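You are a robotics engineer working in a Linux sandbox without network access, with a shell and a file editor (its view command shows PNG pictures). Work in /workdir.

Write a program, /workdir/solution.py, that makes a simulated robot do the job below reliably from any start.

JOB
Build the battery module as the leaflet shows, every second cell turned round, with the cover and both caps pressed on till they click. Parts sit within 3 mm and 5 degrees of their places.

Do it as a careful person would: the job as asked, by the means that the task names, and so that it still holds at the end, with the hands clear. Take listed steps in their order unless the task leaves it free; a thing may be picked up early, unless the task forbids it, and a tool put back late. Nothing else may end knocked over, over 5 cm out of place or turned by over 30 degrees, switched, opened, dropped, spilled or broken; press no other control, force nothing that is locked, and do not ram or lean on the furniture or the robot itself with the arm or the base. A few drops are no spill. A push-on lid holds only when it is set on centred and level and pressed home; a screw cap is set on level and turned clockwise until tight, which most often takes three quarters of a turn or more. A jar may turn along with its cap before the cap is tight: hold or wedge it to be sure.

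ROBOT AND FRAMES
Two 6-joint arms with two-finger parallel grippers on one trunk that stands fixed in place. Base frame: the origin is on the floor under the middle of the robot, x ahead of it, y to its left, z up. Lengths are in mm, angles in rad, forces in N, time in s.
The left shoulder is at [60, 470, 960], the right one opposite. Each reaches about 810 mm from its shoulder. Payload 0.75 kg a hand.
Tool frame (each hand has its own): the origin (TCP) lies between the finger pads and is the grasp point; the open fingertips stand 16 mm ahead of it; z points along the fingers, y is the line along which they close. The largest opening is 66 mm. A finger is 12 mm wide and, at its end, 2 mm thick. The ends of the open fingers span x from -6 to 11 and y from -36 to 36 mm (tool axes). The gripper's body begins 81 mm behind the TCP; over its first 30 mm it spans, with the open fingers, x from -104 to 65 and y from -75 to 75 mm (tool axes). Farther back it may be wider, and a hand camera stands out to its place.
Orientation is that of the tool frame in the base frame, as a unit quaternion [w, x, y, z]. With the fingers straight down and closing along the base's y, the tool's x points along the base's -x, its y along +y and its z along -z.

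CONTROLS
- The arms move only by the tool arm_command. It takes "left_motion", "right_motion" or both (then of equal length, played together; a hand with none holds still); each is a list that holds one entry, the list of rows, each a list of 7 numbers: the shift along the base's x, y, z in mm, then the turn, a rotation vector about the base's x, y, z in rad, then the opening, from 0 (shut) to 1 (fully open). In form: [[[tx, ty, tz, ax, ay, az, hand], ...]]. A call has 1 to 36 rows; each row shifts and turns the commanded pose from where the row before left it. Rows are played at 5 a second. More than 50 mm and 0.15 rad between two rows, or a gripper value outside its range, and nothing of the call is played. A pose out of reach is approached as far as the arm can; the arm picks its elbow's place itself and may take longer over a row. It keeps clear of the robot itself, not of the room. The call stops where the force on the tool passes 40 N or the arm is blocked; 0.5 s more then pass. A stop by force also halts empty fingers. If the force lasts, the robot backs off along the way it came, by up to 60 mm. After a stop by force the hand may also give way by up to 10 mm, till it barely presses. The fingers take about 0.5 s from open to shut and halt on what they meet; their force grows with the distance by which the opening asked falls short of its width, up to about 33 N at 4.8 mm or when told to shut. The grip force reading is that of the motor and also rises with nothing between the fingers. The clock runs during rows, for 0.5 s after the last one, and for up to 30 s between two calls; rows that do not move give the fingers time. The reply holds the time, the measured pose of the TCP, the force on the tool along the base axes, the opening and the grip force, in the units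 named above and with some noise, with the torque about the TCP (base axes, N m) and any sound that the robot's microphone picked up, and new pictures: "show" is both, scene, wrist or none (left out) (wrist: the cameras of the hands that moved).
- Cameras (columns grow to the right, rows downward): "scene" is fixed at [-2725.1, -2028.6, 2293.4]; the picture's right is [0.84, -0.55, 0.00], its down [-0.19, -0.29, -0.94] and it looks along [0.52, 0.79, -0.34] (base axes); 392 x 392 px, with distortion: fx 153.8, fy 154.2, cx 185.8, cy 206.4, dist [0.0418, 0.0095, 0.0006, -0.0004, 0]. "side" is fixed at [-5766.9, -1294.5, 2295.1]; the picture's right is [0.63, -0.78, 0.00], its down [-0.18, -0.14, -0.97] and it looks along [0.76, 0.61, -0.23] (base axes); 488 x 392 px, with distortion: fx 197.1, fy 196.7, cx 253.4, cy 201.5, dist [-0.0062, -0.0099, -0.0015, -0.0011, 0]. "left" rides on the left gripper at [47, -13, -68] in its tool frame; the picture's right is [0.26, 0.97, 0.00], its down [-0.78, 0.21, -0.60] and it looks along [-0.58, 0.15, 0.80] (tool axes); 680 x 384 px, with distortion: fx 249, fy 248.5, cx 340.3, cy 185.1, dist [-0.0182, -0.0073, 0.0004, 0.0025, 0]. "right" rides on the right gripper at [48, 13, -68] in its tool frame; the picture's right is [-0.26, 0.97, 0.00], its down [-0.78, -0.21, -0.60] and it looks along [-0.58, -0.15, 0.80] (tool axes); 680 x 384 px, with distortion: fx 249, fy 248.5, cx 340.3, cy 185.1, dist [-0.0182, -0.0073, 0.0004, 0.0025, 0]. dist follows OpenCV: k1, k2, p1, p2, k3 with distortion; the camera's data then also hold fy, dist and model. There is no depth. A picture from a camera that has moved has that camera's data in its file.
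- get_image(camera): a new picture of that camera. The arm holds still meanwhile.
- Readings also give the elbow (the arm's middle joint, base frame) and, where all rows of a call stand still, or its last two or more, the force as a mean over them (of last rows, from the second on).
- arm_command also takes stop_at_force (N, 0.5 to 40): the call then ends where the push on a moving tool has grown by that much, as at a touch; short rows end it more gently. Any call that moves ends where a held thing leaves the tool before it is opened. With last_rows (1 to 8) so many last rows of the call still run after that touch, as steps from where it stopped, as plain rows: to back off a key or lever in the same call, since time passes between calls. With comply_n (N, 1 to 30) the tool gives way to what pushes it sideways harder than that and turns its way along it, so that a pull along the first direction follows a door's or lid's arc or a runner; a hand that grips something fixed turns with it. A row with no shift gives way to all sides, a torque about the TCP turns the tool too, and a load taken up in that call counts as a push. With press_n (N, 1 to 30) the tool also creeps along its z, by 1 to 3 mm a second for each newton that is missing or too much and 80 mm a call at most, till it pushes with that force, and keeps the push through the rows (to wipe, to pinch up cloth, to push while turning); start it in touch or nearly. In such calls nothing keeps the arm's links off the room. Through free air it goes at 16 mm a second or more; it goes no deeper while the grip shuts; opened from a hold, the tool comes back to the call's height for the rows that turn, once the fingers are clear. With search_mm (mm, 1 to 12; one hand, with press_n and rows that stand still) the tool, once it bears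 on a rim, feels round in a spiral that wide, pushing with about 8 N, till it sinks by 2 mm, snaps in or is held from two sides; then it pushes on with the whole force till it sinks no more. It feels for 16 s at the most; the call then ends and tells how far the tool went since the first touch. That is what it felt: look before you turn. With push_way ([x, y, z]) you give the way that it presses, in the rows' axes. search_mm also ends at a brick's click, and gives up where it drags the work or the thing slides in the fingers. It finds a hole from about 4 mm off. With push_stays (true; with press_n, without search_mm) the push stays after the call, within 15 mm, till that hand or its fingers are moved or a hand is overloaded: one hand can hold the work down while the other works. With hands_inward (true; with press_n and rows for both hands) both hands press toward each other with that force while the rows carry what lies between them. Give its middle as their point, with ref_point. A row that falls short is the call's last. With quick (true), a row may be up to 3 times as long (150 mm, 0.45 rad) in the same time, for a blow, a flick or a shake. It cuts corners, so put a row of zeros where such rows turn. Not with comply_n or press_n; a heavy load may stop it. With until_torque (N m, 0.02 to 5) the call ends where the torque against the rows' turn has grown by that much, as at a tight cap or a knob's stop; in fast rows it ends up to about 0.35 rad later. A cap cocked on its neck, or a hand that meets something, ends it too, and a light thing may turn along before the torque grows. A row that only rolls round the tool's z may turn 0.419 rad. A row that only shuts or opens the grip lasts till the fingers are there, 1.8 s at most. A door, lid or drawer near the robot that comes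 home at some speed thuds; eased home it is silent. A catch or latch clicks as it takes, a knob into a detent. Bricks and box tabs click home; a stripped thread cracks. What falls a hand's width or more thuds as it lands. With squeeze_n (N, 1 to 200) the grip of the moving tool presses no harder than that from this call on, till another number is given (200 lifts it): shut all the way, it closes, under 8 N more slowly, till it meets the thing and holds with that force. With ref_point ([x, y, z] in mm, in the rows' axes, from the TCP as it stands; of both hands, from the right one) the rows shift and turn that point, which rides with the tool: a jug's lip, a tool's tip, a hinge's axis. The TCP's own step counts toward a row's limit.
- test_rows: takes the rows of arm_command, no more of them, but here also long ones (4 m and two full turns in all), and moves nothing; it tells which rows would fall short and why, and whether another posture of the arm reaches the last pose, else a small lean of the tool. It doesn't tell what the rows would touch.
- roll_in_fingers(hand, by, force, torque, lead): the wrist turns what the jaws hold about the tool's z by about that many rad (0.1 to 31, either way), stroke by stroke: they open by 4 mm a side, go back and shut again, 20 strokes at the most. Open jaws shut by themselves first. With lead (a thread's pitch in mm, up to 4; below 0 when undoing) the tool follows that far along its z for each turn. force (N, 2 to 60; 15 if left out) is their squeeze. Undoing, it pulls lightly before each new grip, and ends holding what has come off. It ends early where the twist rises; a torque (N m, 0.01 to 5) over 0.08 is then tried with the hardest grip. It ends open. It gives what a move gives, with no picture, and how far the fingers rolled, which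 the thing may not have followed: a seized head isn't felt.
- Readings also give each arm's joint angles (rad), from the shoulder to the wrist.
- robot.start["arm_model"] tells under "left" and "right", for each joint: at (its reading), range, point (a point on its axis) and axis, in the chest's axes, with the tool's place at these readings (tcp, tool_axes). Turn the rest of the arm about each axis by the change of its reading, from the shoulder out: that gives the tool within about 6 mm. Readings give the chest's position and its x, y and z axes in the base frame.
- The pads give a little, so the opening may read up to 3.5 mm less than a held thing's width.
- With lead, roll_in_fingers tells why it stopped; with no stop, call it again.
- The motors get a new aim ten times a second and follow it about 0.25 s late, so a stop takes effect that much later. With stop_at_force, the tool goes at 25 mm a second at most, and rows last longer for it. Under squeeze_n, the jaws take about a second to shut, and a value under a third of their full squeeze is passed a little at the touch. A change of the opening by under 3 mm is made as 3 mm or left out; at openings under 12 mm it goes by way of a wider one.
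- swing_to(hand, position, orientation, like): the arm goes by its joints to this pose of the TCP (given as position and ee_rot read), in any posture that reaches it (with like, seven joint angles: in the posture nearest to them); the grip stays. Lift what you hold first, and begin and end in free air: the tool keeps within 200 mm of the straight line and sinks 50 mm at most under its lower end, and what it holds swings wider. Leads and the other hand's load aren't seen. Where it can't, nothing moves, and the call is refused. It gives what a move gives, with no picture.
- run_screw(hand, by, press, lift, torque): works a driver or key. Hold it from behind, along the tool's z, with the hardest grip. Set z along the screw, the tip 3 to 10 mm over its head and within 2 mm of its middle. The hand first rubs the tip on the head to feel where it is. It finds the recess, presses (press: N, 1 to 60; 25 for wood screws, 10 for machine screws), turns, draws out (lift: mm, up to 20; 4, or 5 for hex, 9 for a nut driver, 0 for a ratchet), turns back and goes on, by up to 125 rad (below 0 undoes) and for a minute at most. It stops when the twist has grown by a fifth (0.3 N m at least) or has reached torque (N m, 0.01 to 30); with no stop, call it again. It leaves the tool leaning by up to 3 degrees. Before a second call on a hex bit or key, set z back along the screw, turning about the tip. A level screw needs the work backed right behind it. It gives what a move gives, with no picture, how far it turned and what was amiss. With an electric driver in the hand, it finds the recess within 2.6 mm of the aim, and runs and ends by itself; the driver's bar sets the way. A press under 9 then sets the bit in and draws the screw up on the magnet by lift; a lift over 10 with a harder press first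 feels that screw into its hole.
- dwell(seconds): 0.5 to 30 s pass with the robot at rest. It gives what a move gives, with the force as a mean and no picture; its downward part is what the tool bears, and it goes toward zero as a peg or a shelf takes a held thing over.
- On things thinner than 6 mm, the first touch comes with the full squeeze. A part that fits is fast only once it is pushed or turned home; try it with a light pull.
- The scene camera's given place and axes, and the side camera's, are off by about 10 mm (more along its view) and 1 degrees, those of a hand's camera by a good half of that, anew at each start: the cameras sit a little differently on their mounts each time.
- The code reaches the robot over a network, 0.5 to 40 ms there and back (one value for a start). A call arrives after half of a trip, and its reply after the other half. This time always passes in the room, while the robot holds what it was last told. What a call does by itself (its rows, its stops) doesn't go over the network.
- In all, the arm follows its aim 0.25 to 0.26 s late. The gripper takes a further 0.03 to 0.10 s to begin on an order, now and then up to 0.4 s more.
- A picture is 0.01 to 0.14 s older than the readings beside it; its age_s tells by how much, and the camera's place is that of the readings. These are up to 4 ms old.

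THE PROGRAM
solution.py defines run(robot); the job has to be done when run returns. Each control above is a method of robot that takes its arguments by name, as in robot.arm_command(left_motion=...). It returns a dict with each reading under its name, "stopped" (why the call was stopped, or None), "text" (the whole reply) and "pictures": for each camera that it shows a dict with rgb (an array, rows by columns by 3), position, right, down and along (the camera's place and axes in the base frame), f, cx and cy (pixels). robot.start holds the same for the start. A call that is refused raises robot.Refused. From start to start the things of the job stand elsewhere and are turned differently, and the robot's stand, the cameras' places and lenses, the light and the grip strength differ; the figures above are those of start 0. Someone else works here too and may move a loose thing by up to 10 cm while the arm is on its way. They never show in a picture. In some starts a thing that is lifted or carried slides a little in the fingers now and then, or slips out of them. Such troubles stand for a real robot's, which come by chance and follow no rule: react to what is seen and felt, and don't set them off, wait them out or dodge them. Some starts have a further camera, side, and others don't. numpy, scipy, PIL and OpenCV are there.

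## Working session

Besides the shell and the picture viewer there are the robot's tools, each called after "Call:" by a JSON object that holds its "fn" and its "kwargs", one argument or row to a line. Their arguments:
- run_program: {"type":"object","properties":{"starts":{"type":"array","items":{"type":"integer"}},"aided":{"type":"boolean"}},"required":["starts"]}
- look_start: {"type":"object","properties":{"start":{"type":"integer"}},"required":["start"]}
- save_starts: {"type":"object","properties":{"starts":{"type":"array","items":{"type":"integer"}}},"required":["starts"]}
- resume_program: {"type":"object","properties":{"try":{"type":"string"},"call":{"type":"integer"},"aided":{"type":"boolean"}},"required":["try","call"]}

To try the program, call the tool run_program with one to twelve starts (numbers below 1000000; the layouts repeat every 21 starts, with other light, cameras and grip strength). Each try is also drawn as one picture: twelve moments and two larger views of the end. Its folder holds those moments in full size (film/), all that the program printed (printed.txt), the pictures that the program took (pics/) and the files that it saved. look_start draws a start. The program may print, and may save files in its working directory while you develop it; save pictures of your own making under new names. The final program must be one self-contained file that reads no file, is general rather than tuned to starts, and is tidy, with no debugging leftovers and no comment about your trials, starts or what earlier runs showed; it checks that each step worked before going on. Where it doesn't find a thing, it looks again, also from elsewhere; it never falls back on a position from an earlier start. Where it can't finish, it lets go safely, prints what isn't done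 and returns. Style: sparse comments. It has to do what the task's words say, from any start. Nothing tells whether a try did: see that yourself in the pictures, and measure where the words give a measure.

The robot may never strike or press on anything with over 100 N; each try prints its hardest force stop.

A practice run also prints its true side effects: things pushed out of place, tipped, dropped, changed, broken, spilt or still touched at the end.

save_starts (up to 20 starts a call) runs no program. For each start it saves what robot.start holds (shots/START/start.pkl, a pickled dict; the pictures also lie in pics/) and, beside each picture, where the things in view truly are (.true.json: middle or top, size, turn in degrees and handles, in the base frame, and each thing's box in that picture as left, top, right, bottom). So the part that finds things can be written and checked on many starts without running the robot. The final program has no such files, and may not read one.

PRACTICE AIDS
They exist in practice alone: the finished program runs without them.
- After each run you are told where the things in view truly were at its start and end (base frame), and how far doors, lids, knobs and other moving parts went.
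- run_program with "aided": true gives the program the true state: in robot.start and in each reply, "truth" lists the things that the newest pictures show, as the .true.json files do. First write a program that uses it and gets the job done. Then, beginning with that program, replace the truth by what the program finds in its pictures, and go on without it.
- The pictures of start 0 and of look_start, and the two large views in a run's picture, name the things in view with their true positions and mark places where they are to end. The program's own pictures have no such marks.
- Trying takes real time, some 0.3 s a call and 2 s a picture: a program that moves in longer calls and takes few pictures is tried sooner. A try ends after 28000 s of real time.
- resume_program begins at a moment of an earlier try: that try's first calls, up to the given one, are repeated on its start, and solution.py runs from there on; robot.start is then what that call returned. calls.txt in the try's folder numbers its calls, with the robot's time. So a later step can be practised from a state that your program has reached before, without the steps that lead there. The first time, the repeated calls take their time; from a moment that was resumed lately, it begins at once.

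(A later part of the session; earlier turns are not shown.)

```bash
cd /workdir; cat src/a_geometry.py src/b_shapes.py
```

```text
"""Builds the battery module: four cells, three separators, three links, the cover and two caps.

Parts are found with the hand cameras and measured by fitting their drawn edges to the pictures.
The same sightings calibrate the arms. Every part is carried with a grasp that suits both its pick
and its place, by way of the table where no single grasp does. Lengths are in mm, angles in rad.
"""
import itertools
from collections import namedtuple
from functools import lru_cache

import cv2
import numpy as np
from scipy.spatial import ConvexHull
from scipy.spatial.transform import Rotation

TABLE = 740.0
UP = np.array([0.0, 0.0, 1.0])


class Trouble(Exception):
    """A step did not work."""


# ---------------------------------------------------------------- frames

def turn(axis, angle):
    c, s = np.cos(angle), np.sin(angle)
    i, j = (axis + 1) % 3, (axis + 2) % 3
    R = np.zeros(np.shape(angle) + (3, 3))
    R[..., axis, axis] = 1
    R[..., i, i] = R[..., j, j] = c
    R[..., i, j], R[..., j, i] = -s, s
    return R


def frame(p=(0, 0, 0), R=np.eye(3)):
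    p = np.asarray(p, float)
    T = np.zeros(np.broadcast_shapes(p.shape[:-1], R.shape[:-2]) + (4, 4))
    T[..., :3, :3], T[..., :3, 3], T[..., 3, 3] = R, p, 1
    return T


def planar(x, y, z, yaw=0.0):
    return frame((x, y, z), turn(2, yaw))


def inv(T):
    R = np.swapaxes(T[..., :3, :3], -1, -2)
    return frame(-(R @ T[..., :3, 3:])[..., 0], R)


def apply(T, P):
    P = np.asarray(P, float)
    if P.ndim == 1:
        return T[..., :3, :3] @ P + T[..., :3, 3]
    return P @ np.swapaxes(T[..., :3, :3], -1, -2) + T[..., None, :3, 3]


def shifted(T, d):
    return frame(T[..., :3, 3] + d, T[..., :3, :3])


def exp(d):
    return frame(d[:3], cv2.Rodrigues(np.array(d[3:], float))[0])


def log(T):
    return np.r_[T[:3, 3], rotvec(T[:3, :3])]


def rotvec(R):
    v = np.array([R[2, 1] - R[1, 2], R[0, 2] - R[2, 0], R[1, 0] - R[0, 1]]) / 2
    s, c = np.linalg.norm(v), (np.trace(R) - 1) / 2
    if c < -0.9:
        return Rotation.from_matrix(R).as_rotvec()
    return v if s < 1e-9 else v * np.arctan2(s, c) / s


def adjoint(T):
    R, (x, y, z) = T[:3, :3], T[:3, 3]
    A = np.zeros((6, 6))
    A[:3, :3] = A[3:, 3:] = R
    A[:3, 3:] = np.array([[0, -z, y], [z, 0, -x], [-y, x, 0]]) @ R
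    return A


def wrap(angle):
    return (angle + np.pi) % (2 * np.pi) - np.pi


def norm(v):
    return np.linalg.norm(v, axis=-1)


def tool_down(heading, tilt=0.0):
    """Fingers down, leaning by tilt toward the heading, with the camera behind them."""
    return turn(2, heading) @ turn(1, np.pi - tilt)


# ---------------------------------------------------------------- kinematics

SHOULDER = {"left": np.array([60.0, 470.0, 960.0]), "right": np.array([60.0, -470.0, 960.0])}
SIGN = {"left": np.array([-1, 1, 1, -1, 1, -1]), "right": np.ones(6)}
UPPER_ARM, FOREARM, HAND, BEND = 305.94, 300.0, 200.0, np.arctan2(60, 300)
LOW = np.array([-1.9, -1.7, 0.40, -2.95, 0.22, -2.95])
HIGH = np.array([1.9, 1.215, 3.0, 2.95, 2.1, 2.95])


def chain(q):
    """Tool pose about the shoulder, with each joint's axis and a point on it."""
    q = np.moveaxis(np.asarray(q, float), -1, 0)
    waist = turn(2, q[0])
    fore = waist @ turn(1, q[1] + q[2])
    rolled = fore @ turn(2, q[3])
    R = rolled @ turn(1, q[4]) @ turn(2, q[5])
    elbow = (waist @ turn(1, q[1] + BEND))[..., 2] * UPPER_ARM
    wrist = elbow + fore[..., 2] * FOREARM
    axes = [waist[..., 2], waist[..., 1], waist[..., 1], fore[..., 2], rolled[..., 1], R[..., 2]]
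    points = [0 * elbow, 0 * elbow, elbow, wrist, wrist, wrist]
    return frame(wrist + R[..., 2] * HAND, R), np.stack(axes, -2), np.stack(points, -2)


def inverse(T):
    """Joint angles for a tool pose about the shoulder; the elbow is straight where it is too far."""
    w = T[..., :3, 3] - HAND * T[..., :3, 2]
    d = norm(w)
    upper = np.arccos(np.clip((UPPER_ARM ** 2 + d * d - FOREARM ** 2) / (2 * UPPER_ARM * d), -1, 1))
    lower = np.arccos(np.clip((FOREARM ** 2 + d * d - UPPER_ARM ** 2) / (2 * FOREARM * d), -1, 1))
    pitch, waist = np.arccos(w[..., 2] / d), np.arctan2(w[..., 1], w[..., 0])
    M = np.swapaxes(turn(2, waist) @ turn(1, pitch + lower), -1, -2) @ T[..., :3, :3]
    return np.stack([waist, pitch - upper - BEND, upper + lower + BEND, np.arctan2(M[..., 1, 2], M[..., 0, 2]),
                     np.arccos(np.clip(M[..., 2, 2], -1, 1)), np.arctan2(M[..., 2, 1], -M[..., 2, 0])], -1)


def slack(q):
    return np.minimum(q - LOW, HIGH - q).min(-1)
# ---------------------------------------------------------------- shapes of the parts

PAINT = dict(mat=(70, 145, 108), blue=(38, 105, 205), red=(215, 55, 50), black=(38, 38, 40), white=(225, 225, 225),
             vent=(105, 105, 108), steel=(140, 140, 138), case=(160, 160, 160), floor=(190, 190, 195),
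             wood=(185, 105, 45), yellow=(230, 215, 95), orange=(245, 140, 55), copper=(170, 95, 48),
             cover=(95, 98, 110), handle=(75, 78, 88), pit=(35, 60, 45), ring=(55, 55, 60), hole=(12, 12, 12))
PAINTS = list(PAINT)
PITCH, POST = 33.0, 30.0


def hull(points, paint):
    points = np.asarray(points, float)
    solid, faces, seen = ConvexHull(points), [], []
    for plane in solid.equations:
        if all(np.abs(plane - other).max() > 1e-4 for other in seen):
            seen.append(plane)
            V = points[solid.vertices]
            V = V[np.abs(V @ plane[:3] + plane[3]) < 1e-4]
            D = V - V.mean(0)
            faces.append((V[np.argsort(np.arctan2(D @ np.cross(plane[:3], D[0]), D @ D[0]))], paint))
    return faces


def corners(x0, x1, y0, y1, z0, z1):
    return np.array(list(itertools.product((x0, x1), (y0, y1), (z0, z1))), float)


def box(x0, x1, y0, y1, z0, z1, paint):
    return hull(corners(x0, x1, y0, y1, z0, z1), paint)


def stack(levels, paint):
    return hull([(a * x, b * y, z) for x, y, z in levels for a in (1, -1) for b in (1, -1)], paint)


def circle(x, y, z, r, n):
    a = np.arange(n) * 2 * np.pi / n
    return np.c_[x + r * np.cos(a), y + r * np.sin(a), np.full(n, z)]


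def lathe(x, levels, paint, n):
    return hull(np.vstack([circle(x, 0, z, r, n) for r, z in levels]), paint)


def patch(x0, x1, y0, y1, z, paint):
    return [(np.array([(x0, y0, z), (x1, y0, z), (x1, y1, z), (x0, y1, z)], float), paint)]


def sticker(x0, y0, x1, y1, z0, z1, paint):
    return [(np.array([(x0, y0, z0), (x0, y0, z1), (x1, y1, z1), (x1, y1, z0)], float), paint)]


class Shape:
    """Flat faces to draw, and boxes to keep clear of. The origin is the middle of the foot."""

    def __init__(self, faces, boxes, turns):
        self.vertices = np.vstack([V for V, _ in faces])
        self.cuts = np.cumsum([0] + [len(V) for V, _ in faces])
        normals = np.array([np.cross(V, np.roll(V, -1, 0)).sum(0) for V, _ in faces])
        self.normals = normals / norm(normals)[:, None]
        self.paints = np.array([PAINTS.index(paint) for _, paint in faces])
        self.boxes = np.array(boxes, float).reshape(-1, 3, 2)
        self.turns = turns  # how many yaws look alike; 0: all
        self.low, self.high = self.vertices.min(0), self.vertices.max(0)
        self.middle = (self.low + self.high) / 2


def case_shape():
    faces = patch(-48, 48, -66, 66, 5.5, "floor") + box(-58.5, 58.5, -100, 100, -8, 0, "case")
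    boxes = [(-59, 59, -100, 100, -8, 0), (-59, 59, -82, 82, 0, 10), (-46, 46, -64, 64, 0, 23)]
    for s in (1, -1):
        end = [(72, 0), (72, 98.4), (70.4, 100), (66.5, 100), (64, 97.5), (64, 0)]
        faces += hull([(x, s * y, z) for x in (-49.5, 49.5) for y, z in end], "case")
        side = [(49.5, 0), (49.5, 61), (49, 61), (47.2, 59.3), (47.2, 0)]
        faces += hull([(s * x, y, z) for y in (-64, 64) for x, z in side], "case")
        faces += box(s * 49.5, s * 59, -81.6, 81.6, 0, 10.2, "wood") + box(-59, 59, s * 72, s * 81.6, 0, 10.2, "wood")
        boxes += [(-49.5, 49.5, s * 68 - 4, s * 68 + 4, 0, 100), (s * 48 - 1.5, s * 48 + 1.5, -64, 64, 0, 61)]
    for y in (-PITCH, 0, PITCH):
        faces += box(-47.2, 47.2, y - 1.2, y + 1.2, 0, 23.2, "black")
    for k in range(4):
        y = (1.5 - k) * PITCH
        faces += sticker(-49.7, y - 12, -49.7, y + 12, 33.6, 56.2, "red" if k % 2 else "black")
        faces += sticker(-49.8, y - 6.5, -49.8, y + 6.5, 43.4, 46.4, "white")
        faces += sticker(-49.8, y - 1.5, -49.8, y + 1.5, 38.4, 51.4, "white") * (k % 2)
    return Shape(faces, boxes, 1)


def cell_shape():
    faces = box(-45, 45, -14, 14, 0, 93, "blue") + patch(-17, 17, -12.7, 12.7, 95, "white")
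    faces += patch(-8, 8, -4.5, 4.5, 95.2, "vent")
    boxes = [(-45, 45, -14, 14, 0, 95.5)]
    for s, paint in ((1, "red"), (-1, "black")):
        faces += box(s * 17, s * 43.5, -12.6, 12.6, 93, 95.6, paint) + [(circle(s * POST, 0, 98.5, 6.6, 20), "steel")]
        faces += lathe(s * POST, [(3.2, 95), (3.2, 109.5), (1.7, 111)], "steel", 8)
        faces += sticker(s * 30.4, s * 14.1, -s * 30.4, s * 14.1, 46.3, 77.1, "white")
        boxes.append((s * POST - 3, s * POST + 3, -3, 3, 95, 111))
    return Shape(faces, boxes, 1)


def separator_shape():
    faces = box(-44.5, 44.5, -1.5, 1.5, 0, 74.3, "yellow")
    faces += stack([(12, 1.5, 74.3), (12, 1.5, 90.3), (9.4, 1.5, 93)], "yellow")
    return Shape(faces, [(-44.5, 44.5, -1.5, 1.5, 0, 74.3), (-12, 12, -1.5, 1.5, 74, 93)], 2)


def stand_shape():
    faces = box(-35, 35, -85, 85, 0, 5.8, "wood")
    for y, s in itertools.product((-60, 0, 60), (1, -1)):
        faces += box(-34.7, 34.7, y + s * 2, y + s * 9.2, 5.8, 30, "wood")
    return Shape(faces, [(-35, 35, -85, 85, 0, 30)], 2)


def link_shape():
    faces = box(-26, 26, -9, 9, 0, 3.1, "copper") + stack([(8.1, 9.1, 3.1), (8.1, 9.1, 14.7), (6.8, 7.8, 16)], "orange")
    faces += [(circle(s * PITCH / 2, 0, 3.2, 4.1, 12), "pit") for s in (1, -1)]
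    return Shape(faces, [(-26, 26, -9, 9, 0, 3), (-8, 8, -9, 9, 3, 16)], 2)


def cover_shape():
    faces = box(-53.5, 53.5, -76, 76, 0, 33.2, "cover") + patch(21.7, 44.5, -50.3, 50.3, 33.3, "white")
    faces += stack([(7, 28, 33.2), (7, 28, 48), (4, 28, 51)], "handle")
    for s, paint in ((1, "ring"), (-1, "red")):
        faces += [(circle(-POST, s * 1.5 * PITCH, 33.3, 16.5, 24), paint)]
        faces += [(circle(-POST, s * 1.5 * PITCH, 33.4, 7.1, 16), "hole")]
    return Shape(faces, [(-53.5, 53.5, -76, 76, 0, 33.2), (-7, 7, -28, 28, 33, 51)], 1)


def cap_shape(paint):
    faces = lathe(0, [(12, 5.2), (12, 19.8), (9.8, 22)], paint, 20) + lathe(0, [(5.5, 0), (5.5, 5.2)], paint, 10)
    return Shape(faces, [(-10.5, 10.5, -10.5, 10.5, 0, 22)], 0)


def joined(shape, others):
    faces = [(apply(T, s.vertices[a:b]), PAINTS[paint]) for s, T in [(shape, frame())] + others
             for a, b, paint in zip(s.cuts, s.cuts[1:], s.paints)]
    return Shape(faces, shape.boxes, shape.turns)


SHAPES = {"case": case_shape(), "cell": cell_shape(), "separator": separator_shape(), "stand": stand_shape(),
          "link": link_shape(), "cover": cover_shape(), "black cap": cap_shape("black"), "red cap": cap_shape("red")}
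RACK = [planar(0, y, 6) for y in (-60, 0, 60)]
SHAPES["rack"] = joined(SHAPES["stand"], [(SHAPES["separator"], T) for T in RACK])

# Edges of a finger in the tool frame, with y counted from its pad.
FINGER = np.array([[(8.87, 2.27, 16), (20.12, 26.28, -40)], [(-0.78, -0.08, 16), (8.87, -0.08, 16)],
                   [(-29.29, 7.83, -62), (-0.78, -0.12, 16)]])
KNUCKLE = np.array([(x, y, z) for y in (5, 28) for x, z in ((20, -38), (27, -44), (30, -52), (29, -62))]
                   + [(-29, 8, -62), (-29, 20, -62)], float)
```

```bash
cd /workdir; cat src/c_vision.py src/d_search.py
```

```text
# ---------------------------------------------------------------- pictures

GREEN, BLUE, RED, ORANGE, YELLOW, DARK, GREY, WHITE = range(8)
SUITS = np.zeros((len(PAINTS), 8))
for paints, hues in (("mat", {GREEN: 1}), ("blue", {BLUE: 1}), ("red", {RED: 1}), ("yellow", {YELLOW: 1}),
                     ("wood orange copper", {ORANGE: 1}), ("black ring hole", {DARK: 1, GREY: 0.4}),
                     ("white", {WHITE: 1, GREY: 0.5}), ("vent steel case floor", {GREY: 1, WHITE: 0.7, DARK: 0.6}),
                     ("cover handle", {GREY: 1, DARK: 0.9}), ("pit", {GREEN: 1, DARK: 1, GREY: 1, ORANGE: 0.6})):
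    SUITS[np.ix_([PAINTS.index(paint) for paint in paints.split()], list(hues))] = list(hues.values())


def classify(image, free):
    hue, saturation, value = cv2.split(cv2.cvtColor(image / 255, cv2.COLOR_RGB2HSV))
    tinted = saturation * value > 0.055
    mat = tinted & (hue > 120) & (hue < 178) & (saturation > 0.28)
    level = np.median(value[mat & free]) if (mat & free).sum() > 1500 else 0.53
    strong = tinted & (saturation > 0.4)
    return np.uint8(np.select(
        [mat, strong & (hue > 190) & (hue < 240), strong & ((hue < 13) | (hue > 335)), strong & (hue < 39),
         strong & (hue < 72), value < 0.58 * level, value < min(1.35 * level, 0.88)], range(7), WHITE))


def sample(image, u):
    u = u.astype(np.float32)
    return cv2.remap(image, u[..., 0], u[..., 1], cv2.INTER_LINEAR, borderMode=cv2.BORDER_REPLICATE)


class Lens:
    def __init__(self, fx, fy, cx, cy, width, height):
        self.focal, self.centre, self.size = np.array([fx, fy]), np.array([cx, cy]), np.array([width, height])

    def pixel(self, P):
        return self.focal * P[..., :2] / np.maximum(P[..., 2:], 5) + self.centre

    def ray(self, u):
        return np.concatenate([(u - self.centre) / self.focal, np.ones(u.shape[:-1] + (1,))], -1)

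    def shift(self, P, n):
        """Pixels that the points P move along n for a small shift and turn in the camera frame."""
        a = n * self.focal / P[:, 2:]
        a = np.c_[a, -(a * P[:, :2]).sum(1) / P[:, 2]]
        return np.c_[a, np.cross(P, a)]

    def window(self, shape, T, pad):
        P = apply(T, shape.vertices)
        u = self.pixel(P)
        low = np.clip(np.floor(u.min(0)) - pad, 0, self.size).astype(int)
        high = np.clip(np.ceil(u.max(0)) + pad, 0, self.size).astype(int)
        return (low, high) if (high - low).min() > 12 and P[:, 2].max() > 20 else None

    def outside_fingers(self, mount, width):
        covered = np.zeros(self.size[::-1], np.uint8)
        blade = np.vstack([FINGER.reshape(-1, 3), (20, 5, -40)])
        for s, P in itertools.product((1, -1), (blade, KNUCKLE)):
            u = self.pixel(apply(inv(mount), (P + (0, width / 2, 0)) * (1, s, 1)))
            cv2.fillConvexPoly(covered, cv2.convexHull(np.rint(u).astype(np.int32)), 1)
        return cv2.dilate(covered, np.ones((5, 5), np.uint8)) == 0

    def draw(self, items, low, high, fine=2):
        """Draws (shape, pose in the camera frame) pairs: inverse depth, a face per pixel, and the faces."""
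        us, vs = (np.float32(a - 0.5 + (np.arange((b - a) * fine) + 0.5) / fine) for a, b in zip(low, high))
        depth, index = np.zeros((len(vs), len(us)), np.float32), np.zeros((len(vs), len(us)), np.int16)
        faces = [(-1, 0, 0.0, 0.0, 0.0)]
        for owner, (shape, T) in enumerate(items):
            V, N = apply(T, shape.vertices), shape.normals @ T[:3, :3].T
            U = self.pixel(V)
            if (U.max(0) < low).any() or (U.min(0) > high).any():
                continue
            offset = (N * V[shape.cuts[:-1]]).sum(1)
            for i in np.flatnonzero(offset < -1e-3):
                P, u = V[shape.cuts[i]:shape.cuts[i + 1]], U[shape.cuts[i]:shape.cuts[i + 1]]
                if P[:, 2].min() < 8:
                    u = self.pixel(cut_near(P, 8))
                    if len(u) < 3:
                        continue
                (a0, b0), (a1, b1) = u.min(0), u.max(0)
                (a0, a1), (b0, b1) = us.searchsorted((a0, a1)), vs.searchsorted((b0, b1))
                if a0 >= a1 or b0 >= b1:
                    continue
                X, Y, e = us[a0:a1], vs[b0:b1, None], np.concatenate([u[1:], u[:1]]) - u
                cross = u[:, 0] + (Y - u[:, 1]) * (e[:, 0] / np.where(e[:, 1] == 0, 1, e[:, 1]))
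                left = np.where(e[:, 1] > 1e-9, cross, -np.inf).max(1, keepdims=True)
                right = np.where(e[:, 1] < -1e-9, cross, np.inf).min(1, keepdims=True)
                n = N[i] / offset[i]
                z = (np.float32((X - self.centre[0]) * n[0] / self.focal[0])
                     + np.float32((Y - self.centre[1]) * n[1] / self.focal[1] + n[2]))
                front = (X >= left) & (X < right) & (z > depth[b0:b1, a0:a1])
                np.copyto(depth[b0:b1, a0:a1], z, where=front)
                index[b0:b1, a0:a1][front] = len(faces)
                faces.append((owner, shape.paints[i], *N[i]))
        return depth, index, np.array(faces)


def cut_near(P, near):
    kept = []
    for a, b in zip(P, np.roll(P, -1, 0)):
        if a[2] >= near:
            kept.append(a)
        if (a[2] >= near) != (b[2] >= near):
            kept.append(a + (b - a) * (near - a[2]) / (b[2] - a[2]))
    return np.reshape(kept, (-1, 3))


class View(Lens):
    """A hand camera's picture with the distortion taken out."""

    def __init__(self, picture):
        super().__init__(picture["f"], picture["fy"], picture["cx"], picture["cy"], *picture["rgb"].shape[1::-1])
        K = np.array([[self.focal[0], 0, self.centre[0]], [0, self.focal[1], self.centre[1]], [0, 0, 1]])
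        x, y = cv2.initUndistortRectifyMap(K, np.array(picture["dist"], float), None, K, self.size.tolist(), cv2.CV_32FC1)
        self.image = cv2.remap(np.float32(picture["rgb"]), x, y, cv2.INTER_CUBIC, borderMode=cv2.BORDER_REPLICATE)
        self.image = np.clip(self.image, 0, 255)
        self.free = (x > 1) & (x < self.size[0] - 2) & (y > 1) & (y < self.size[1] - 2)
        U, _, V = np.linalg.svd(np.array([picture["right"], picture["down"], picture["along"]]).T)
        self.read = frame(picture["position"], U @ V)
        self.smooth = {blur: cv2.GaussianBlur(self.image, (0, 0), blur) for blur in (0.6, 1.1)}
        self.hues, self.pose = classify(self.smooth[0.6], self.free), None

    def agreement(self, items):
        """Shares of the first item: in plain view, coloured as drawn, and showing the bare mat."""
        shape, T = items[0]
        window = self.window(shape, T, 0)
        if window is None:
            return 0.0, 0.0, 0.0
        low, high = window
        _, index, faces = self.draw(items, low, high, 1)
        area = np.s_[low[1]:high[1], low[0]:high[0]]
        own = (faces[index, 0] == 0) & self.free[area]
        if own.sum() < 40:
            return 0.0, 0.0, 0.0
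        whole = cv2.contourArea(cv2.convexHull(np.float32(self.pixel(apply(T, shape.vertices)))))
        hues = self.hues[area][own]
        return own.sum() / whole, SUITS[faces[index[own], 1].astype(int), hues].mean(), (hues == GREEN).mean()

    def edges(self, items, reach):
        """Points on the drawn edges of the first item, and shifts along their normals that suit the picture."""
        window = self.window(*items[0], 8)
        if window is None:
            return None
        low, high = window
        depth, index, faces = self.draw(items, low, high)
        shade = 0.72 + 0.28 * np.clip(faces[:, 2:] @ self.pose[2, :3], -0.5, 1)
        shade[0] = 1
        colours = np.float32(np.array(list(PAINT.values()))[faces[:, 1].astype(int)] * shade[:, None])
        drawn = cv2.resize(colours.take(index, 0), (high - low).tolist(), interpolation=cv2.INTER_AREA)
        blur, step = (0.6, 0.5) if reach < 8 else (1.1, 1.0)
        drawn = cv2.GaussianBlur(drawn, (0, 0), blur + 0.4)
        gx, gy = (cv2.Sobel(drawn, cv2.CV_32F, *d, scale=1 / 8) for d in ((1, 0), (0, 1)))
        xx, yy, xy = (cv2.blur((a * b).sum(2), (3, 3)) for a, b in ((gx, gx), (gy, gy), (gx, gy)))
        g = np.sqrt((gx * gx + gy * gy).sum(2)) * (np.hypot(xx - yy, 2 * xy) > 0.8 * (xx + yy))
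        g *= cv2.erode(np.uint8(self.free[low[1]:high[1], low[0]:high[0]]), np.ones((7, 7), np.uint8))
        g[:4] = g[-4:] = g[:, :4] = g[:, -4:] = 0
        y, x = np.nonzero(g > 5)
        angle = np.arctan2(2 * xy[y, x], xx[y, x] - yy[y, x]) / 2
        n = np.c_[np.cos(angle), np.sin(angle)]
        dx, dy = np.rint(n).astype(int).T
        keep = (g[y, x] >= g[y + dy, x + dx]) & (g[y, x] > g[y - dy, x - dx])
        keep &= np.where(np.abs(n[:, 0]) > np.abs(n[:, 1]), y, x) % (2 if (high - low).prod() < 1e4 else 3) == 0
        u = np.c_[x, y].astype(float)
        a, b = (tuple(np.rint(2 * u + 0.5 + s * 2.2 * n).astype(int).T[::-1]) for s in (1, -1))
        keep &= faces[np.where(depth[a] > depth[b], index[a], index[b]), 0] == 0
        if keep.sum() < 6:
            return None
        z = np.maximum(depth[a], depth[b])
        z = np.where(np.abs(depth[a] - depth[b]) < 0.02 * z, (depth[a] + depth[b]) / 2, z)
        u, n, z = u[keep], n[keep], z[keep]

        def slopes(image, at, count):
            along = at[:, None] + (np.arange(-count, count + 2) - 0.5)[:, None] * step * n[:, None]
            return np.diff(sum(sample(image, along + k * n[:, None, ::-1] * (1, -1)) for k in (-1, 0, 1)) / 3, axis=1)

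        span = int(reach / step)
        A = slopes(drawn, u, 5)
        B = np.lib.stride_tricks.sliding_window_view(slopes(self.smooth[blur], u + low, 5 + span), 11, axis=1)
        aa, bb = (A * A).sum((1, 2))[:, None], np.einsum("nsck,nsck->ns", B, B)
        c = np.einsum("nkc,nsck->ns", A, B) / np.sqrt(aa * (bb + 0.06 * aa + 8 * step))
        before, mid, after = c[:, :-2], c[:, 1:-1], c[:, 2:]
        quality = np.where((mid > before) & (mid >= after) & (mid > 0.45), mid, 0)
        fraction = np.clip(0.5 * (before - after) / np.minimum(before - 2 * mid + after, -1e-6), -0.5, 0.5)
        top = np.argsort(-quality, axis=1)[:, :4]
        shifts = np.take_along_axis((np.arange(1 - span, span) + fraction) * step, top, 1)
        weight = np.clip(np.sqrt(aa[:, 0] / step) / 25, 0.2, 1)
        return self.shift(self.ray(u + low) / z[:, None], n), shifts, np.take_along_axis(quality, top, 1), weight

    def fit(self, shape, expected, spread, others, reaches, start=None):
        """Fits a pose (camera frame) to the edges; spread is the covariance of the expected one, in its own frame."""
        prior, T = np.linalg.inv(spread), expected if start is None else start
        for reach in reaches:
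            found = self.edges([(shape, T)] + others, reach)
            if found is None:
                return None
            J, shifts, quality, weight = found
            J, pull, x = J @ adjoint(T), prior @ log(inv(T) @ expected), np.zeros(6)
            for sigma in np.geomspace(0.7 * reach, max(0.6, reach / 8), 8):
                p = quality ** 2 * np.exp(-((shifts - (J @ x)[:, None]) / sigma) ** 2 / 2)
                total = p.sum(1)
                w = weight * total / (total + 0.15) * quality.max(1) / max(sigma, 1) ** 2
                H, g = J.T @ (J * w[:, None]), J.T @ (w * (p * shifts).sum(1) / np.maximum(total, 1e-12))
                x = np.linalg.solve(H + prior, g + pull)
            T = T @ exp(x)
        hits = ((np.abs(shifts - (J @ x)[:, None]) < 1.2) & (quality > 0.6)).any(1)
        return Fit(T, H, g - H @ x, np.average(hits, weights=weight), hits.sum())

    def find_mount(self, mount, width):
        """Where the camera sits on the hand, from the outline of the open fingers, and how well that fits."""
        P, D = [], []
        for s in (1, -1):
            for (a, b), t in zip(FINGER, (np.linspace(0.04, 0.7, 16), np.linspace(0.25, 0.75, 5), np.linspace(0.3, 0.95, 16))):
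                P.append((a + (b - a) * t[:, None] + (0, width / 2, 0)) * (1, s, 1))
                D.append(np.tile((b - a) * (s, 1, s) * 1e-3, (len(t), 1)))
        P, D, bright = np.vstack(P), np.vstack(D), self.smooth[0.6].max(2)

        def outline(x):
            T = inv(mount @ exp(x))
            u = self.pixel(apply(T, P))
            t = self.pixel(apply(T, P + D)) - u
            return apply(T, P), u, t[:, ::-1] * (1, -1) / norm(t)[:, None]

        C, u, n = outline(np.zeros(6))
        grid = np.mgrid[-13:14, -13:14, -22:23:2].reshape(3, -1).T
        score = []
        for part in np.array_split(grid, 16):
            U = self.pixel(C - part[:, None])
            score.append(np.clip(np.log((sample(bright, U + 3 * n) + 10) / (sample(bright, U - 3 * n) + 10)), -0.1, 0.6).mean(1))
        x = np.r_[grid[np.concatenate(score).argmax()], 0.0, 0.0, 0.0]
        prior = np.diag(np.array([4, 4, 6, 0.009, 0.009, 0.009]) ** -2.0)
        for reach in (8, 5, 3, 3, 3):
            C, u, n = outline(x)
            s = np.arange(-reach, reach + 0.1, 0.5)
            d = np.diff(sample(bright, u[:, None] + s[:, None] * n[:, None]), axis=1)
            k = d[:, 1:-1].argmax(1) + 1
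            before, mid, after = (d[np.arange(len(k)), k + i] for i in (-1, 0, 1))
            r = s[k] + 0.25 + 0.5 * np.clip(0.5 * (before - after) / np.minimum(before - 2 * mid + after, -1e-6), -0.5, 0.5)
            J, dx = -self.shift(C, n), np.zeros(6)
            seen = (mid > 4) & (u[:, 0] > 3) & (u < self.size - 4).all(1)
            for sigma in (reach / 2, reach / 4, 0.5):
                w = 4 * seen / (1 + ((r - J @ dx) / sigma) ** 2)
                dx = np.linalg.solve(J.T @ (J * w[:, None]) + prior, J.T @ (w * r) - prior @ x)
            x += dx
        return mount @ exp(x), ((np.abs(r - J @ dx) < 0.8) & seen).mean()


Fit = namedtuple("Fit", "pose information gradient match hits")
# ---------------------------------------------------------------- searching a picture

# Per kind: how many there are, the grid step of the search, and the hues that must be near.
KINDS = {"case": (1, 7, [ORANGE]), "rack": (1, 7, [YELLOW]), "cover": (1, 7, [RED, WHITE]), "cell": (4, 5, [BLUE]),
         "separator": (3, 4, [YELLOW]), "stand": (1, 7, [ORANGE]), "link": (3, 3, [ORANGE]),
         "red cap": (1, 3, [RED]), "black cap": (1, 3, [DARK])}
HEIGHT = {"case": 8.0, "separator": 6.0}
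AREA = np.array([(170.0, -900.0), (1000.0, 750.0)])
BEARINGS, ELEVATIONS = 16, np.radians([30, 52, 75])


def rest_pose(kind, rest):
    """A part's pose over the table's origin: rest 0 is upright."""
    return planar(0, 0, TABLE + HEIGHT.get(kind, 0.0))


@lru_cache(None)
def templates(kind, rest):
    """For each way of looking at a part: points on it and just beside it, and the hues that suit them."""
    shape, T = SHAPES[kind], rest_pose(kind, rest)
    middle, size = apply(T, shape.middle), norm(shape.high - shape.low)
    lens, rng = Lens(36000 / size, 36000 / size, 80, 80, 160, 160), np.random.default_rng(0)
    rim = int(np.clip(600 / size, 4, 14))
    beside = np.where(SUITS[np.unique(shape.paints[shape.paints != PAINTS.index("pit")])].max(0) > 0.5, 0.1, 0.5)
    beside[GREEN] = 1
    points, suits = [], []
    for bearing, elevation in itertools.product(np.arange(BEARINGS) * 2 * np.pi / BEARINGS, ELEVATIONS):
        R = turn(2, bearing) @ turn(1, -np.pi / 2 - elevation)
        camera = frame(middle - 300 * R[:, 2], R)
        depth, index, faces = lens.draw([(shape, inv(camera) @ T)], (0, 0), (160, 160), 1)
        paint = faces[index, 1].astype(int)
        weight = (paint > 0) / np.sqrt(np.bincount(paint.ravel())[paint] + 200)
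        inside = rng.choice(paint.size, 72, p=weight.ravel() / weight.sum())
        gap = cv2.distanceTransform(np.uint8(paint == 0), cv2.DIST_L2, 3)
        outside = rng.choice(np.flatnonzero((gap > 0.6 * rim) & (gap <= rim)), 48)
        depth = np.where(paint > 0, depth, cv2.dilate(depth, np.ones((2 * rim + 3,) * 2, np.uint8)))
        order = rng.permutation(120)
        chosen = np.r_[inside, outside][order]
        u = np.c_[chosen % 160, chosen // 160].astype(float)
        points.append(apply(camera, lens.ray(u) / depth.ravel()[chosen, None]))
        suits.append(np.vstack([SUITS[paint.ravel()[inside]], np.tile(beside, (48, 1))])[order])
    return np.float32(points), np.float32(suits)


def score(view, hues, kind, rest, places, count):
    """How well the hues (8: hidden) suit a part at each of these places (x, y, yaw)."""
    points, suits = templates(kind, rest)
    suits = np.dstack([suits, np.full(suits.shape[:2], 0.42, np.float32)])
    to_camera, scores = np.float32(inv(view.pose)), []
    for part in np.array_split(np.float32(places), len(places) * count // 200000 + 1):
        d = view.pose[:2, 3] - part[:, :2]
        bearing = np.rint((np.arctan2(d[:, 1], d[:, 0]) - part[:, 2]) * BEARINGS / 2 / np.pi).astype(int) % BEARINGS
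        elevation = np.arctan2(view.pose[2, 3] - TABLE - 30, norm(d))
        way = bearing * len(ELEVATIONS) + np.abs(elevation[:, None] - ELEVATIONS).argmin(1)
        T = to_camera @ np.float32(frame(np.c_[part[:, :2], np.zeros(len(part))], turn(2, part[:, 2])))
        u = np.clip(np.rint(view.pixel(apply(T, points[way, :count]))), 0, view.size - 1).astype(int)
        scores.append(suits[way[:, None], np.arange(count), hues[u[..., 1], u[..., 0]]].mean(1))
    return np.concatenate(scores)


def search(view, free, kind, rest=0):
    """Likely poses of a part in the free pixels, best first."""
    shape, (_, step, needed), T = SHAPES[kind], KINDS[kind], rest_pose(kind, rest)
    hues = np.where(free, view.hues, 8)
    hues[[0, -1]] = hues[:, [0, -1]] = 8
    grid = np.stack(np.meshgrid(*(np.arange(*AREA[:, k], step) for k in (0, 1)), indexing="ij"), -1)
    P = apply(inv(view.pose), np.dstack([grid, np.full(grid.shape[:2], apply(T, shape.middle)[2])]))
    u = np.clip(np.rint(view.pixel(P)), 0, view.size - 1).astype(int)
    seen = np.where((P[..., 2] > 40) & (norm(P) < 750), hues[u[..., 1], u[..., 0]], 8)
    size = norm((shape.high - shape.low)[:2])
    seeds = cv2.dilate(np.uint8((seen != GREEN) & (seen != 8)), np.ones((3, 3), np.uint8)) > 0
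    for hue in needed + [GREEN]:
        seeds &= cv2.blur(np.float32(seen == hue), (int(size / step) + 3,) * 2) > (0.1 if hue == GREEN else 0.008)
    if not seeds.any():
        return []
    sweep = 2 * np.pi / shape.turns if shape.turns else 0.1
    yaws = np.arange(-0.4, 0.41, 0.1) if kind == "case" else np.arange(0, sweep, 2.2 * step / size)
    places = np.array([np.c_[grid[seeds], np.full(seeds.sum(), yaw)] for yaw in yaws]).reshape(-1, 3)
    places = places[np.argsort(-score(view, hues, kind, rest, places, 16))[:4000]]
    scores, found = score(view, hues, kind, rest, places, 120), []
    while len(found) < 6 and scores.max() > 0.62:
        place = places[scores.argmax()]
        for scale in (0.6, 0.3):
            near = place + np.mgrid[-2:3, -2:3, -2:3].reshape(3, -1).T * scale * np.array([step, step, 1.6 * step / size])
            fine = score(view, hues, kind, rest, near, 120)
            place = near[fine.argmax()]
        found.append((fine.max(), planar(place[0], place[1], 0, place[2] * (shape.turns > 0)) @ T))
        scores[norm(places[:, :2] - place[:2]) < max(18, 0.3 * size)] = 0
    return sorted(found, key=lambda f: -f[0])
```

```bash
cd /workdir; cat src/e_arm.py src/f_world.py
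```

```text
# ---------------------------------------------------------------- arms

OPEN = 66.0
STIFFNESS = np.array([43.0, 265.0, 227.0, 10.4, 37.0, 10.4])
JITTER = np.array([1.3, 2.2, 2.5, 5.0, 5.0, 4.0]) * 1e-3
SUBSETS = [np.flatnonzero(bits) for bits in itertools.product((0, 1), repeat=6)][1:]


def stairs(before, path):
    """Postures and their rows. Near a straight elbow, drawing in all joints at once reads as an overload."""
    for q in path:
        if before[2] < 0.8 and q[1] < before[1] and q[2] > before[2] and q[4] < before[4] + 0.002:
            yield np.where(np.arange(6) == 1, q, before), 3
            yield q, 3
        else:
            yield q, 1
        before = q


class Arm:
    """One arm: its calibration, and joint-level control that allows for sag and friction."""

    def __init__(self, robot, side):
        self.robot, self.side = robot, side
        self.errors = np.zeros(18)  # base pose, joint offsets, tool pose
        self.opening, self.weight = 1.0, 0.0
        self.learnt = np.zeros((2, 6))
        self.take(robot.start)
        self.aim, self.lost = self.q.copy(), True
        self.held, self.heard = None, ""
        view = View(robot.start["pictures"][side])
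        self.told_mount = inv(self.read) @ view.read
        self.mount, self.mount_match = view.find_mount(self.told_mount, self.width)

    def take(self, reply):
        side = self.side
        q = np.array(reply[side + "_joint angles"])[[0, 1, 3, 4, 5, 6]] * SIGN[side]
        w, x, y, z = reply[side + "_ee_rot"]
        self.read = frame(reply[side + "_position"], Rotation.from_quat([x, y, z, w]).as_matrix())
        T, axes, points = chain(q)  # the tool's position is read more finely than the joints
        J = np.vstack([np.cross(axes, T[:3, 3] - points).T / 160, axes.T])
        r = np.r_[(self.read[:3, 3] - SHOULDER[side] - T[:3, 3]) / 160, rotvec(self.read[:3, :3] @ T[:3, :3].T)]
        self.q = q + np.linalg.solve(J.T @ J + np.eye(6), J.T @ r)
        self.width = reply[side + "_width"]
        self.force = np.array(reply.get(side + "_mean force", reply[side + "_wrist_force"]))
        self.reply = reply

    def base(self):
        return shifted(exp(self.errors[:6]), SHOULDER[self.side])

    def pose(self, q):
        return self.base() @ chain(q + self.errors[6:12])[0] @ exp(self.errors[12:])

    def forearm(self, q):
        q = q + self.errors[6:12]
        return self.base() @ frame(chain(q)[2][..., 3, :], turn(2, q[..., 0]) @ turn(1, q[..., 1] + q[..., 2]))

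    def joints(self, T):
        return inverse(inv(self.base()) @ T @ inv(exp(self.errors[12:]))) - self.errors[6:12]

    def tool(self):
        return self.pose(self.q)

    def view(self):
        view = View(self.reply["pictures"][self.side])
        view.free &= view.outside_fingers(self.mount, self.width)
        view.q = inverse(shifted(view.read @ inv(self.told_mount), -SHOULDER[self.side]))
        return view

    def jacobian(self, q, point):
        _, axes, points = chain(q + self.errors[6:12])
        base = self.base()
        axes = axes @ base[:3, :3].T
        return np.vstack([np.cross(axes, point - apply(base, points)).T, axes.T])

    def give(self, q, force):
        """How far the joints yield to a force on the fingertips."""
        return self.jacobian(q, apply(self.pose(q), (0, 0, 10)))[:3].T @ force * 1e-3 / STIFFNESS

    def lag(self, q, way):
        """How far each joint is off its command while it moves the given way (1, -1, or 0 for at ease)."""
        T, _, points = chain(q)
        lever = (1.1 * np.hypot(*points[3, :2]) + 0.7 * np.hypot(*T[:2, 3])) * 1e-3
        forward = np.array([-3, 4, 0, -3, -4, -3])
        backward = np.array([3, 7 + 44 * lever, 13, 3, 2, 3])
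        own = (forward * 1e-3 + self.learnt[0]) * (1 + way) / 2 + (backward * 1e-3 + self.learnt[1]) * (1 - way) / 2
        return own + self.give(q, -self.weight * UP)

    def play(self, aims, rest=1, look=False):
        """Commands these joint angles one after the other, a row each or more."""
        rows, before = [], self.aim
        for aim in aims:
            for n in itertools.count(1):
                T = chain(np.linspace(before, aim, n + 1))[0]
                steps = [np.r_[b[:3, 3] - a[:3, 3], rotvec(b[:3, :3] @ a[:3, :3].T)] for a, b in zip(T, T[1:])]
                if all(norm(s[:3]) < 48 and norm(s[3:]) < 0.145 for s in steps):
                    break
            rows += zip(steps, np.linspace(before, aim, n + 1)[1:])
            before = aim
        rows += [(np.zeros(6), before)] * rest
        for i in range(0, len(rows), 36):
            part = rows[i:i + 36]
            motion = [[[float(v) for v in step] + [float(self.opening)] for step, _ in part]]
            show = "wrist" if look and i + 36 >= len(rows) else "none"
            self.take(self.robot.arm_command(show=show, **{self.side + "_motion": motion}))
            self.aim = part[-1][1]
            self.heard += self.reply["text"]
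            if self.reply["stopped"] or "out of reach" in self.reply["text"]:
                self.aim, self.lost = self.q - np.clip(0, self.lag(self.q, 1), self.lag(self.q, -1)), True
                return False
        return True

    def swing(self, q):
        """Goes by the joints to an absolute command."""
        aim = q - self.lag(q, 0)
        T = shifted(chain(aim)[0], SHOULDER[self.side])
        x, y, z, w = Rotation.from_matrix(T[:3, :3]).as_quat().tolist()
        like = np.insert(aim * SIGN[self.side], 2, 0).tolist()
        self.take(self.robot.swing_to(hand=self.side, position=T[:3, 3].tolist(), orientation=[w, x, y, z], like=like))
        self.aim, self.lost = aim, bool(self.reply["stopped"])

    def follow(self, path, learn=0.0, push=0.0, rest=0, look=False):
        """Runs along a list of joint angles, leading each joint by its friction, and eases off at the end."""
        aims, at, last = [], self.q, np.zeros(6)
        path = list(stairs(self.q, path))
        for i, (q, rows) in enumerate(path):
            way = np.sign(q - at) * (np.abs(q - at) > 3e-4)
            at, last = np.where(way, q, at), np.where(way, way, last)
            aims += [at - self.lag(q, way if rows > 1 else last) - self.give(q, UP * push * (i + 1) / len(path))] * rows
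        aims += aims[-1:] * 2 + [at - self.lag(at, 0)] * (not push)
        start = self.q
        done = self.play(aims, rest, look)
        if done and learn:
            miss = np.clip(self.q - at, -0.012, 0.012)
            change = np.where(np.abs(self.q - start) < 5e-4, miss - 1e-3 * last, learn * miss)
            for j in np.flatnonzero(last):
                self.learnt[int(last[j] < 0), j] += change[j]
        return done

    def glide(self, legs, speed=40.0, **options):
        """Runs along legs of joint angles, easing into and out of each; speed is in mm a row."""
        path = []
        for leg in legs:
            steps = np.maximum(norm(np.diff(self.pose(leg)[:, :3, 3], axis=0)), 330 * np.abs(np.diff(leg, axis=0)).max(1))
            s = np.r_[0, np.cumsum(steps)]
            if s[-1] > 0.5:
                u = np.linspace(0, 1, int(1.4 * s[-1] / speed) + 3)[1:]
                u = s[-1] * (0.4 * u + 0.3 - 0.3 * np.cos(np.pi * u))
                path += list(np.transpose([np.interp(u, s, q) for q in leg.T]))
        return self.follow(path or [self.q], **options)

    def grip(self, width, rows=4, look=False):
        self.opening = np.clip(width / OPEN, 0, 1)
        return self.play([], rows, look)

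    def error(self, goal, held):
        return log(inv(goal) @ self.tool() @ held)

    def settle(self, goal, held, tolerance, tries=10):
        """Nudges single joints till the frame held (in the tool) lies at the goal within the tolerance."""
        tolerance = np.array(tolerance, float)
        for _ in range(tries):
            e = self.error(goal, held) / tolerance
            if np.abs(e).max() < 1:
                return True
            J = np.kron(np.eye(2), goal[:3, :3].T) @ self.jacobian(self.q, goal[:3, 3]) / tolerance[:, None]
            best = np.inf, None
            for use in SUBSETS:
                A = J[:, use]
                step = -np.linalg.solve(A.T @ A + 300 * np.eye(len(use)), A.T @ e)
                cost = ((e + A @ step) ** 2).sum() + 0.3 * ((A * JITTER[use]) ** 2).sum() + 300 * step @ step
                if cost < best[0] and np.abs(step).max() > 5e-4:
                    best = cost, np.bincount(use, step, 6)
            if best[1] is None or not self.follow([self.q + best[1]], learn=0.4):
                break
        return np.abs(self.error(goal, held) / tolerance).max() < 1
# ---------------------------------------------------------------- what is where

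Sighting = namedtuple("Sighting", "arm q thing pose information gradient")
ARM_SPREAD = np.array([5, 5, 5, 0.012, 0.012, 0.004, 0.015, 0.015, 0.015, 0.05, 0.05, 0.05,
                       0.7, 0.7, 0.7, 0.005, 0.005, 0.005])
ON_TABLE = np.array([300, 300, 0.1, 0.001, 0.001, 3])
NOISE = np.diag(np.array([0.25, 0.25, 0.3, 0.003, 0.003, 0.002]) ** 2)
MAP_STEP = 5.0


class Thing:
    """A part at rest. Once it has moved, a new Thing stands for it."""

    def __init__(self, kind, pose, spread=ON_TABLE, loose=True):
        self.kind, self.shape, self.loose = kind, SHAPES[kind], loose
        self.pose = self.anchor = pose
        self.prior = np.diag(np.asarray(spread, float) ** -2.0)
        if loose:
            A = np.kron(np.eye(2), pose[:3, :3])
            self.prior = A.T @ self.prior @ A
        self.index, self.seen, self.last_seen = None, 0.0, -1


class World:
    def __init__(self, arms):
        self.arms, self.things, self.past, self.sightings = arms, [], [], []
        self.covariance = np.diag(np.tile(ARM_SPREAD, len(arms)) ** 2)
        self.looks, self.settled = 0, 0
        self.grid = np.stack(np.meshgrid(*(np.arange(*AREA[:, k], MAP_STEP) for k in (0, 1)), indexing="ij"), -1)
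        self.mat = np.zeros(self.grid.shape[:2])
        self.table, self.boards = None, []

    def add(self, thing):
        thing.index = len(self.covariance)
        self.covariance = np.pad(self.covariance, (0, 6))
        self.covariance[-6:, -6:] = np.linalg.inv(thing.prior)
        self.things.append(thing)
        return thing

    def remove(self, thing):
        if thing in self.things:
            self.things.remove(thing)
            self.past.append(thing)

    def all(self, kind):
        return [thing for thing in self.things if thing.kind == kind]

    def lacking(self):
        """The kinds of which a part has not been found."""
        have = [t.kind for t in self.things] + [arm.held.kind for arm in self.arms if arm.held]
        if "stand" not in have and "separator" not in have:
            return [k for k in KINDS if have.count(k) < KINDS[k][0] and k not in ("stand", "separator")]
        return [k for k in KINDS if have.count(k) < KINDS[k][0] and k != "rack"]

    def linearise(self, arm, q, pose):
        """A pose as the camera has it, and how that changes with the arm's errors."""
        tool, base = arm.pose(q), arm.base()
        J = np.c_[adjoint(base), arm.jacobian(q, np.zeros(3)), adjoint(tool)]
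        first = 18 * self.arms.index(arm)
        return inv(tool @ arm.mount) @ pose, -adjoint(inv(pose)) @ J, np.arange(first, first + 18)

    def adjust(self, rounds):
        """Bundle adjustment of the arms' errors and the things' poses."""
        things = self.things + self.past
        for _ in range(rounds):
            H, g = np.zeros_like(self.covariance), np.zeros(len(self.covariance))
            for i, arm in enumerate(self.arms):
                own = np.arange(18 * i, 18 * i + 18)
                H[own, own], g[own] = ARM_SPREAD ** -2.0, -arm.errors * ARM_SPREAD ** -2.0
            for thing in things:
                own = slice(thing.index, thing.index + 6)
                H[own, own], g[own] = thing.prior, thing.prior @ log(inv(thing.pose) @ thing.anchor)
            for i, s in enumerate(self.sightings):
                pose, J, columns = self.linearise(s.arm, s.q, s.thing.pose)
                J, columns = np.c_[J, np.eye(6)], np.r_[columns, s.thing.index + np.arange(6)]
                r = log(inv(pose) @ s.pose) + s.gradient
                w = 1 / (1 + r @ s.information @ r / 30) if i < self.settled else 1
                H[np.ix_(columns, columns)] += w * J.T @ s.information @ J
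                g[columns] += w * J.T @ s.information @ r
            self.covariance, self.settled = np.linalg.inv(H), len(self.sightings)
            step = self.covariance @ g
            for i, arm in enumerate(self.arms):
                arm.errors = arm.errors + step[18 * i:18 * i + 18]
            for thing in things:
                thing.pose = thing.pose @ exp(step[thing.index:thing.index + 6])

    def scene(self, arm, view, without=None):
        items = [(t.shape, inv(view.pose) @ t.pose) for t in self.things if t is not without]
        return items + ([(arm.held.shape, inv(arm.mount) @ arm.held.pose)] if arm.held else [])

    def measure(self, arm, view, thing, start=None):
        """Fits a thing to the picture and keeps the sighting if it is good."""
        expected, J, columns = self.linearise(arm, view.q, thing.pose)
        J, columns = np.c_[J, np.eye(6)], np.r_[columns, thing.index + np.arange(6)]
        spread = 2 * J @ self.covariance[np.ix_(columns, columns)] @ J.T + 4 * NOISE
        doubt = np.sqrt(np.trace(spread[:3, :3])) * view.focal[0] / norm(apply(expected, thing.shape.middle))
        reaches = (7, 3, 3) if start is not None else (5, 3) if doubt < 2 else (10, 5, 3) if doubt < 6 else (24, 12, 6, 3)
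        others = self.scene(arm, view, thing)
        fit = view.fit(thing.shape, expected, spread, others, reaches, start)
        if fit is None or fit.match < 0.55 or fit.hits < 12:
            return False
        shown, alike, _ = view.agreement([(thing.shape, fit.pose)] + others)
        if shown < 0.15 or alike < 0.6:
            return False
        H = fit.information / 2
        soft = np.linalg.solve(np.eye(6) + H @ NOISE, H)
        offset = np.linalg.solve(H + 1e-3 * np.linalg.inv(spread), fit.gradient / 2)
        self.sightings.append(Sighting(arm, view.q, thing, fit.pose, (soft + soft.T) / 2, offset))
        thing.seen, thing.last_seen = thing.seen + fit.match * min(shown, 0.8), self.looks
        return True

    def observe(self, arm, view):
        """Checks the known things against a picture, and searches it for those that are lacking."""
        self.looks += 1
        view.pose = arm.pose(view.q) @ arm.mount
        gone = []
        for thing in sorted(self.things, key=lambda t: -norm(t.shape.high - t.shape.low)):
            items = [(thing.shape, inv(view.pose) @ thing.pose)] + self.scene(arm, view, thing)
            shown, alike, bare = view.agreement(items)
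            if shown < 0.2 or norm(items[0][1][:3, 3]) > 620:
                continue
            before = self.covariance[18 * self.arms.index(arm) + 11, 18 * self.arms.index(arm) + 11]
            if self.measure(arm, view, thing):
                if before > 0.01 ** 2:
                    self.adjust(2)
                    view.pose = arm.pose(view.q) @ arm.mount
            elif shown > 0.45 and bare > 0.3 and thing.loose and thing.kind != "case":
                gone.append(thing)
        for thing in gone:
            self.remove(thing)
        if self.settled < len(self.sightings):
            self.adjust(2)
        view.pose = arm.pose(view.q) @ arm.mount
        for kind in self.lacking():
            self.discover(arm, view, kind)
        self.map(arm, view)

    def unexplained(self, arm, view):
        _, index, _ = view.draw(self.scene(arm, view), (0, 0), view.size, 1)
        return view.free & (cv2.dilate(np.uint8(index > 0), np.ones((3, 3), np.uint8)) == 0)

    def discover(self, arm, view, kind):
        for quality, pose in search(view, self.unexplained(arm, view), kind):
            if quality < 0.74 or kind not in self.lacking():
                return
            parts = [Thing(kind, pose)]
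            if kind == "rack":
                parts = [Thing("stand", pose)] + [Thing("separator", pose @ T) for T in RACK]
                fit = view.fit(SHAPES[kind], inv(view.pose) @ pose, np.diag([10, 10, 5, 0.03, 0.03, 0.1]) ** 2,
                               self.scene(arm, view), (10, 5, 3))
                if fit is None or fit.match < 0.6:
                    continue
                for part in parts:
                    part.start = fit.pose @ inv(pose) @ part.pose
            if any(norm((t.pose - p.pose)[:2, 3]) < 22 for t in self.things for p in parts if t.kind != "stand"):
                continue
            for part in parts:
                self.add(part)
            if sum(self.measure(arm, view, p, getattr(p, "start", inv(view.pose) @ p.pose)) for p in parts) > len(parts) / 2:
                self.adjust(2)
                view.pose = arm.pose(view.q) @ arm.mount
            else:
                del self.things[-len(parts):], self.sightings[self.settled:]
                self.covariance = self.covariance[:parts[0].index, :parts[0].index]

    def map(self, arm, view):
        """Tallies where the bare mat shows."""
        P = apply(inv(view.pose), np.dstack([self.grid, np.full(self.mat.shape, TABLE)]))
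        u = np.rint(view.pixel(P)).astype(int)
        inside = (P[..., 2] > 40) & (norm(P) < 750) & ((u >= 0) & (u < view.size)).all(-1)
        x, y = u[inside].T
        self.mat[inside] += self.unexplained(arm, view)[y, x] * np.where(view.hues[y, x] == GREEN, 1, -0.5)

    def chart(self):
        """Finds the table's outline, and takes what else stands on it for a board that leans back."""
        outline = np.zeros(self.mat.shape, np.uint8)
        cv2.fillConvexPoly(outline, cv2.convexHull(cv2.findNonZero(cv2.erode(np.uint8(self.mat >= 1), np.ones((3, 3))))), 1)
        self.table = outline > 0
        other = cv2.morphologyEx(np.uint8((self.mat < -0.9) & self.table), cv2.MORPH_OPEN, np.ones((7, 25), np.uint8))
        count, labels = cv2.connectedComponents(other)
        self.boards = []
        for label in range(1, count):
            columns = np.flatnonzero((labels == label).any(0))
            x, y = self.grid[(labels == label)[:, columns].argmax(0), columns].T
            inner = slice(len(x) // 6, len(x) - len(x) // 6)
            slope, foot = np.polyfit(y[inner] - y.mean(), x[inner], 1)
            if np.ptp(y) > 250 and abs(slope) < 0.6 and foot > 450:
                pose = planar(foot - 5, y.mean(), TABLE, -np.arctan(slope)) @ frame(R=turn(1, 0.4))
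                self.boards.append((pose, np.array([[(0, 200), (-np.ptp(y) / 2, np.ptp(y) / 2), (0, 310)]])))
                self.table &= labels != label
```

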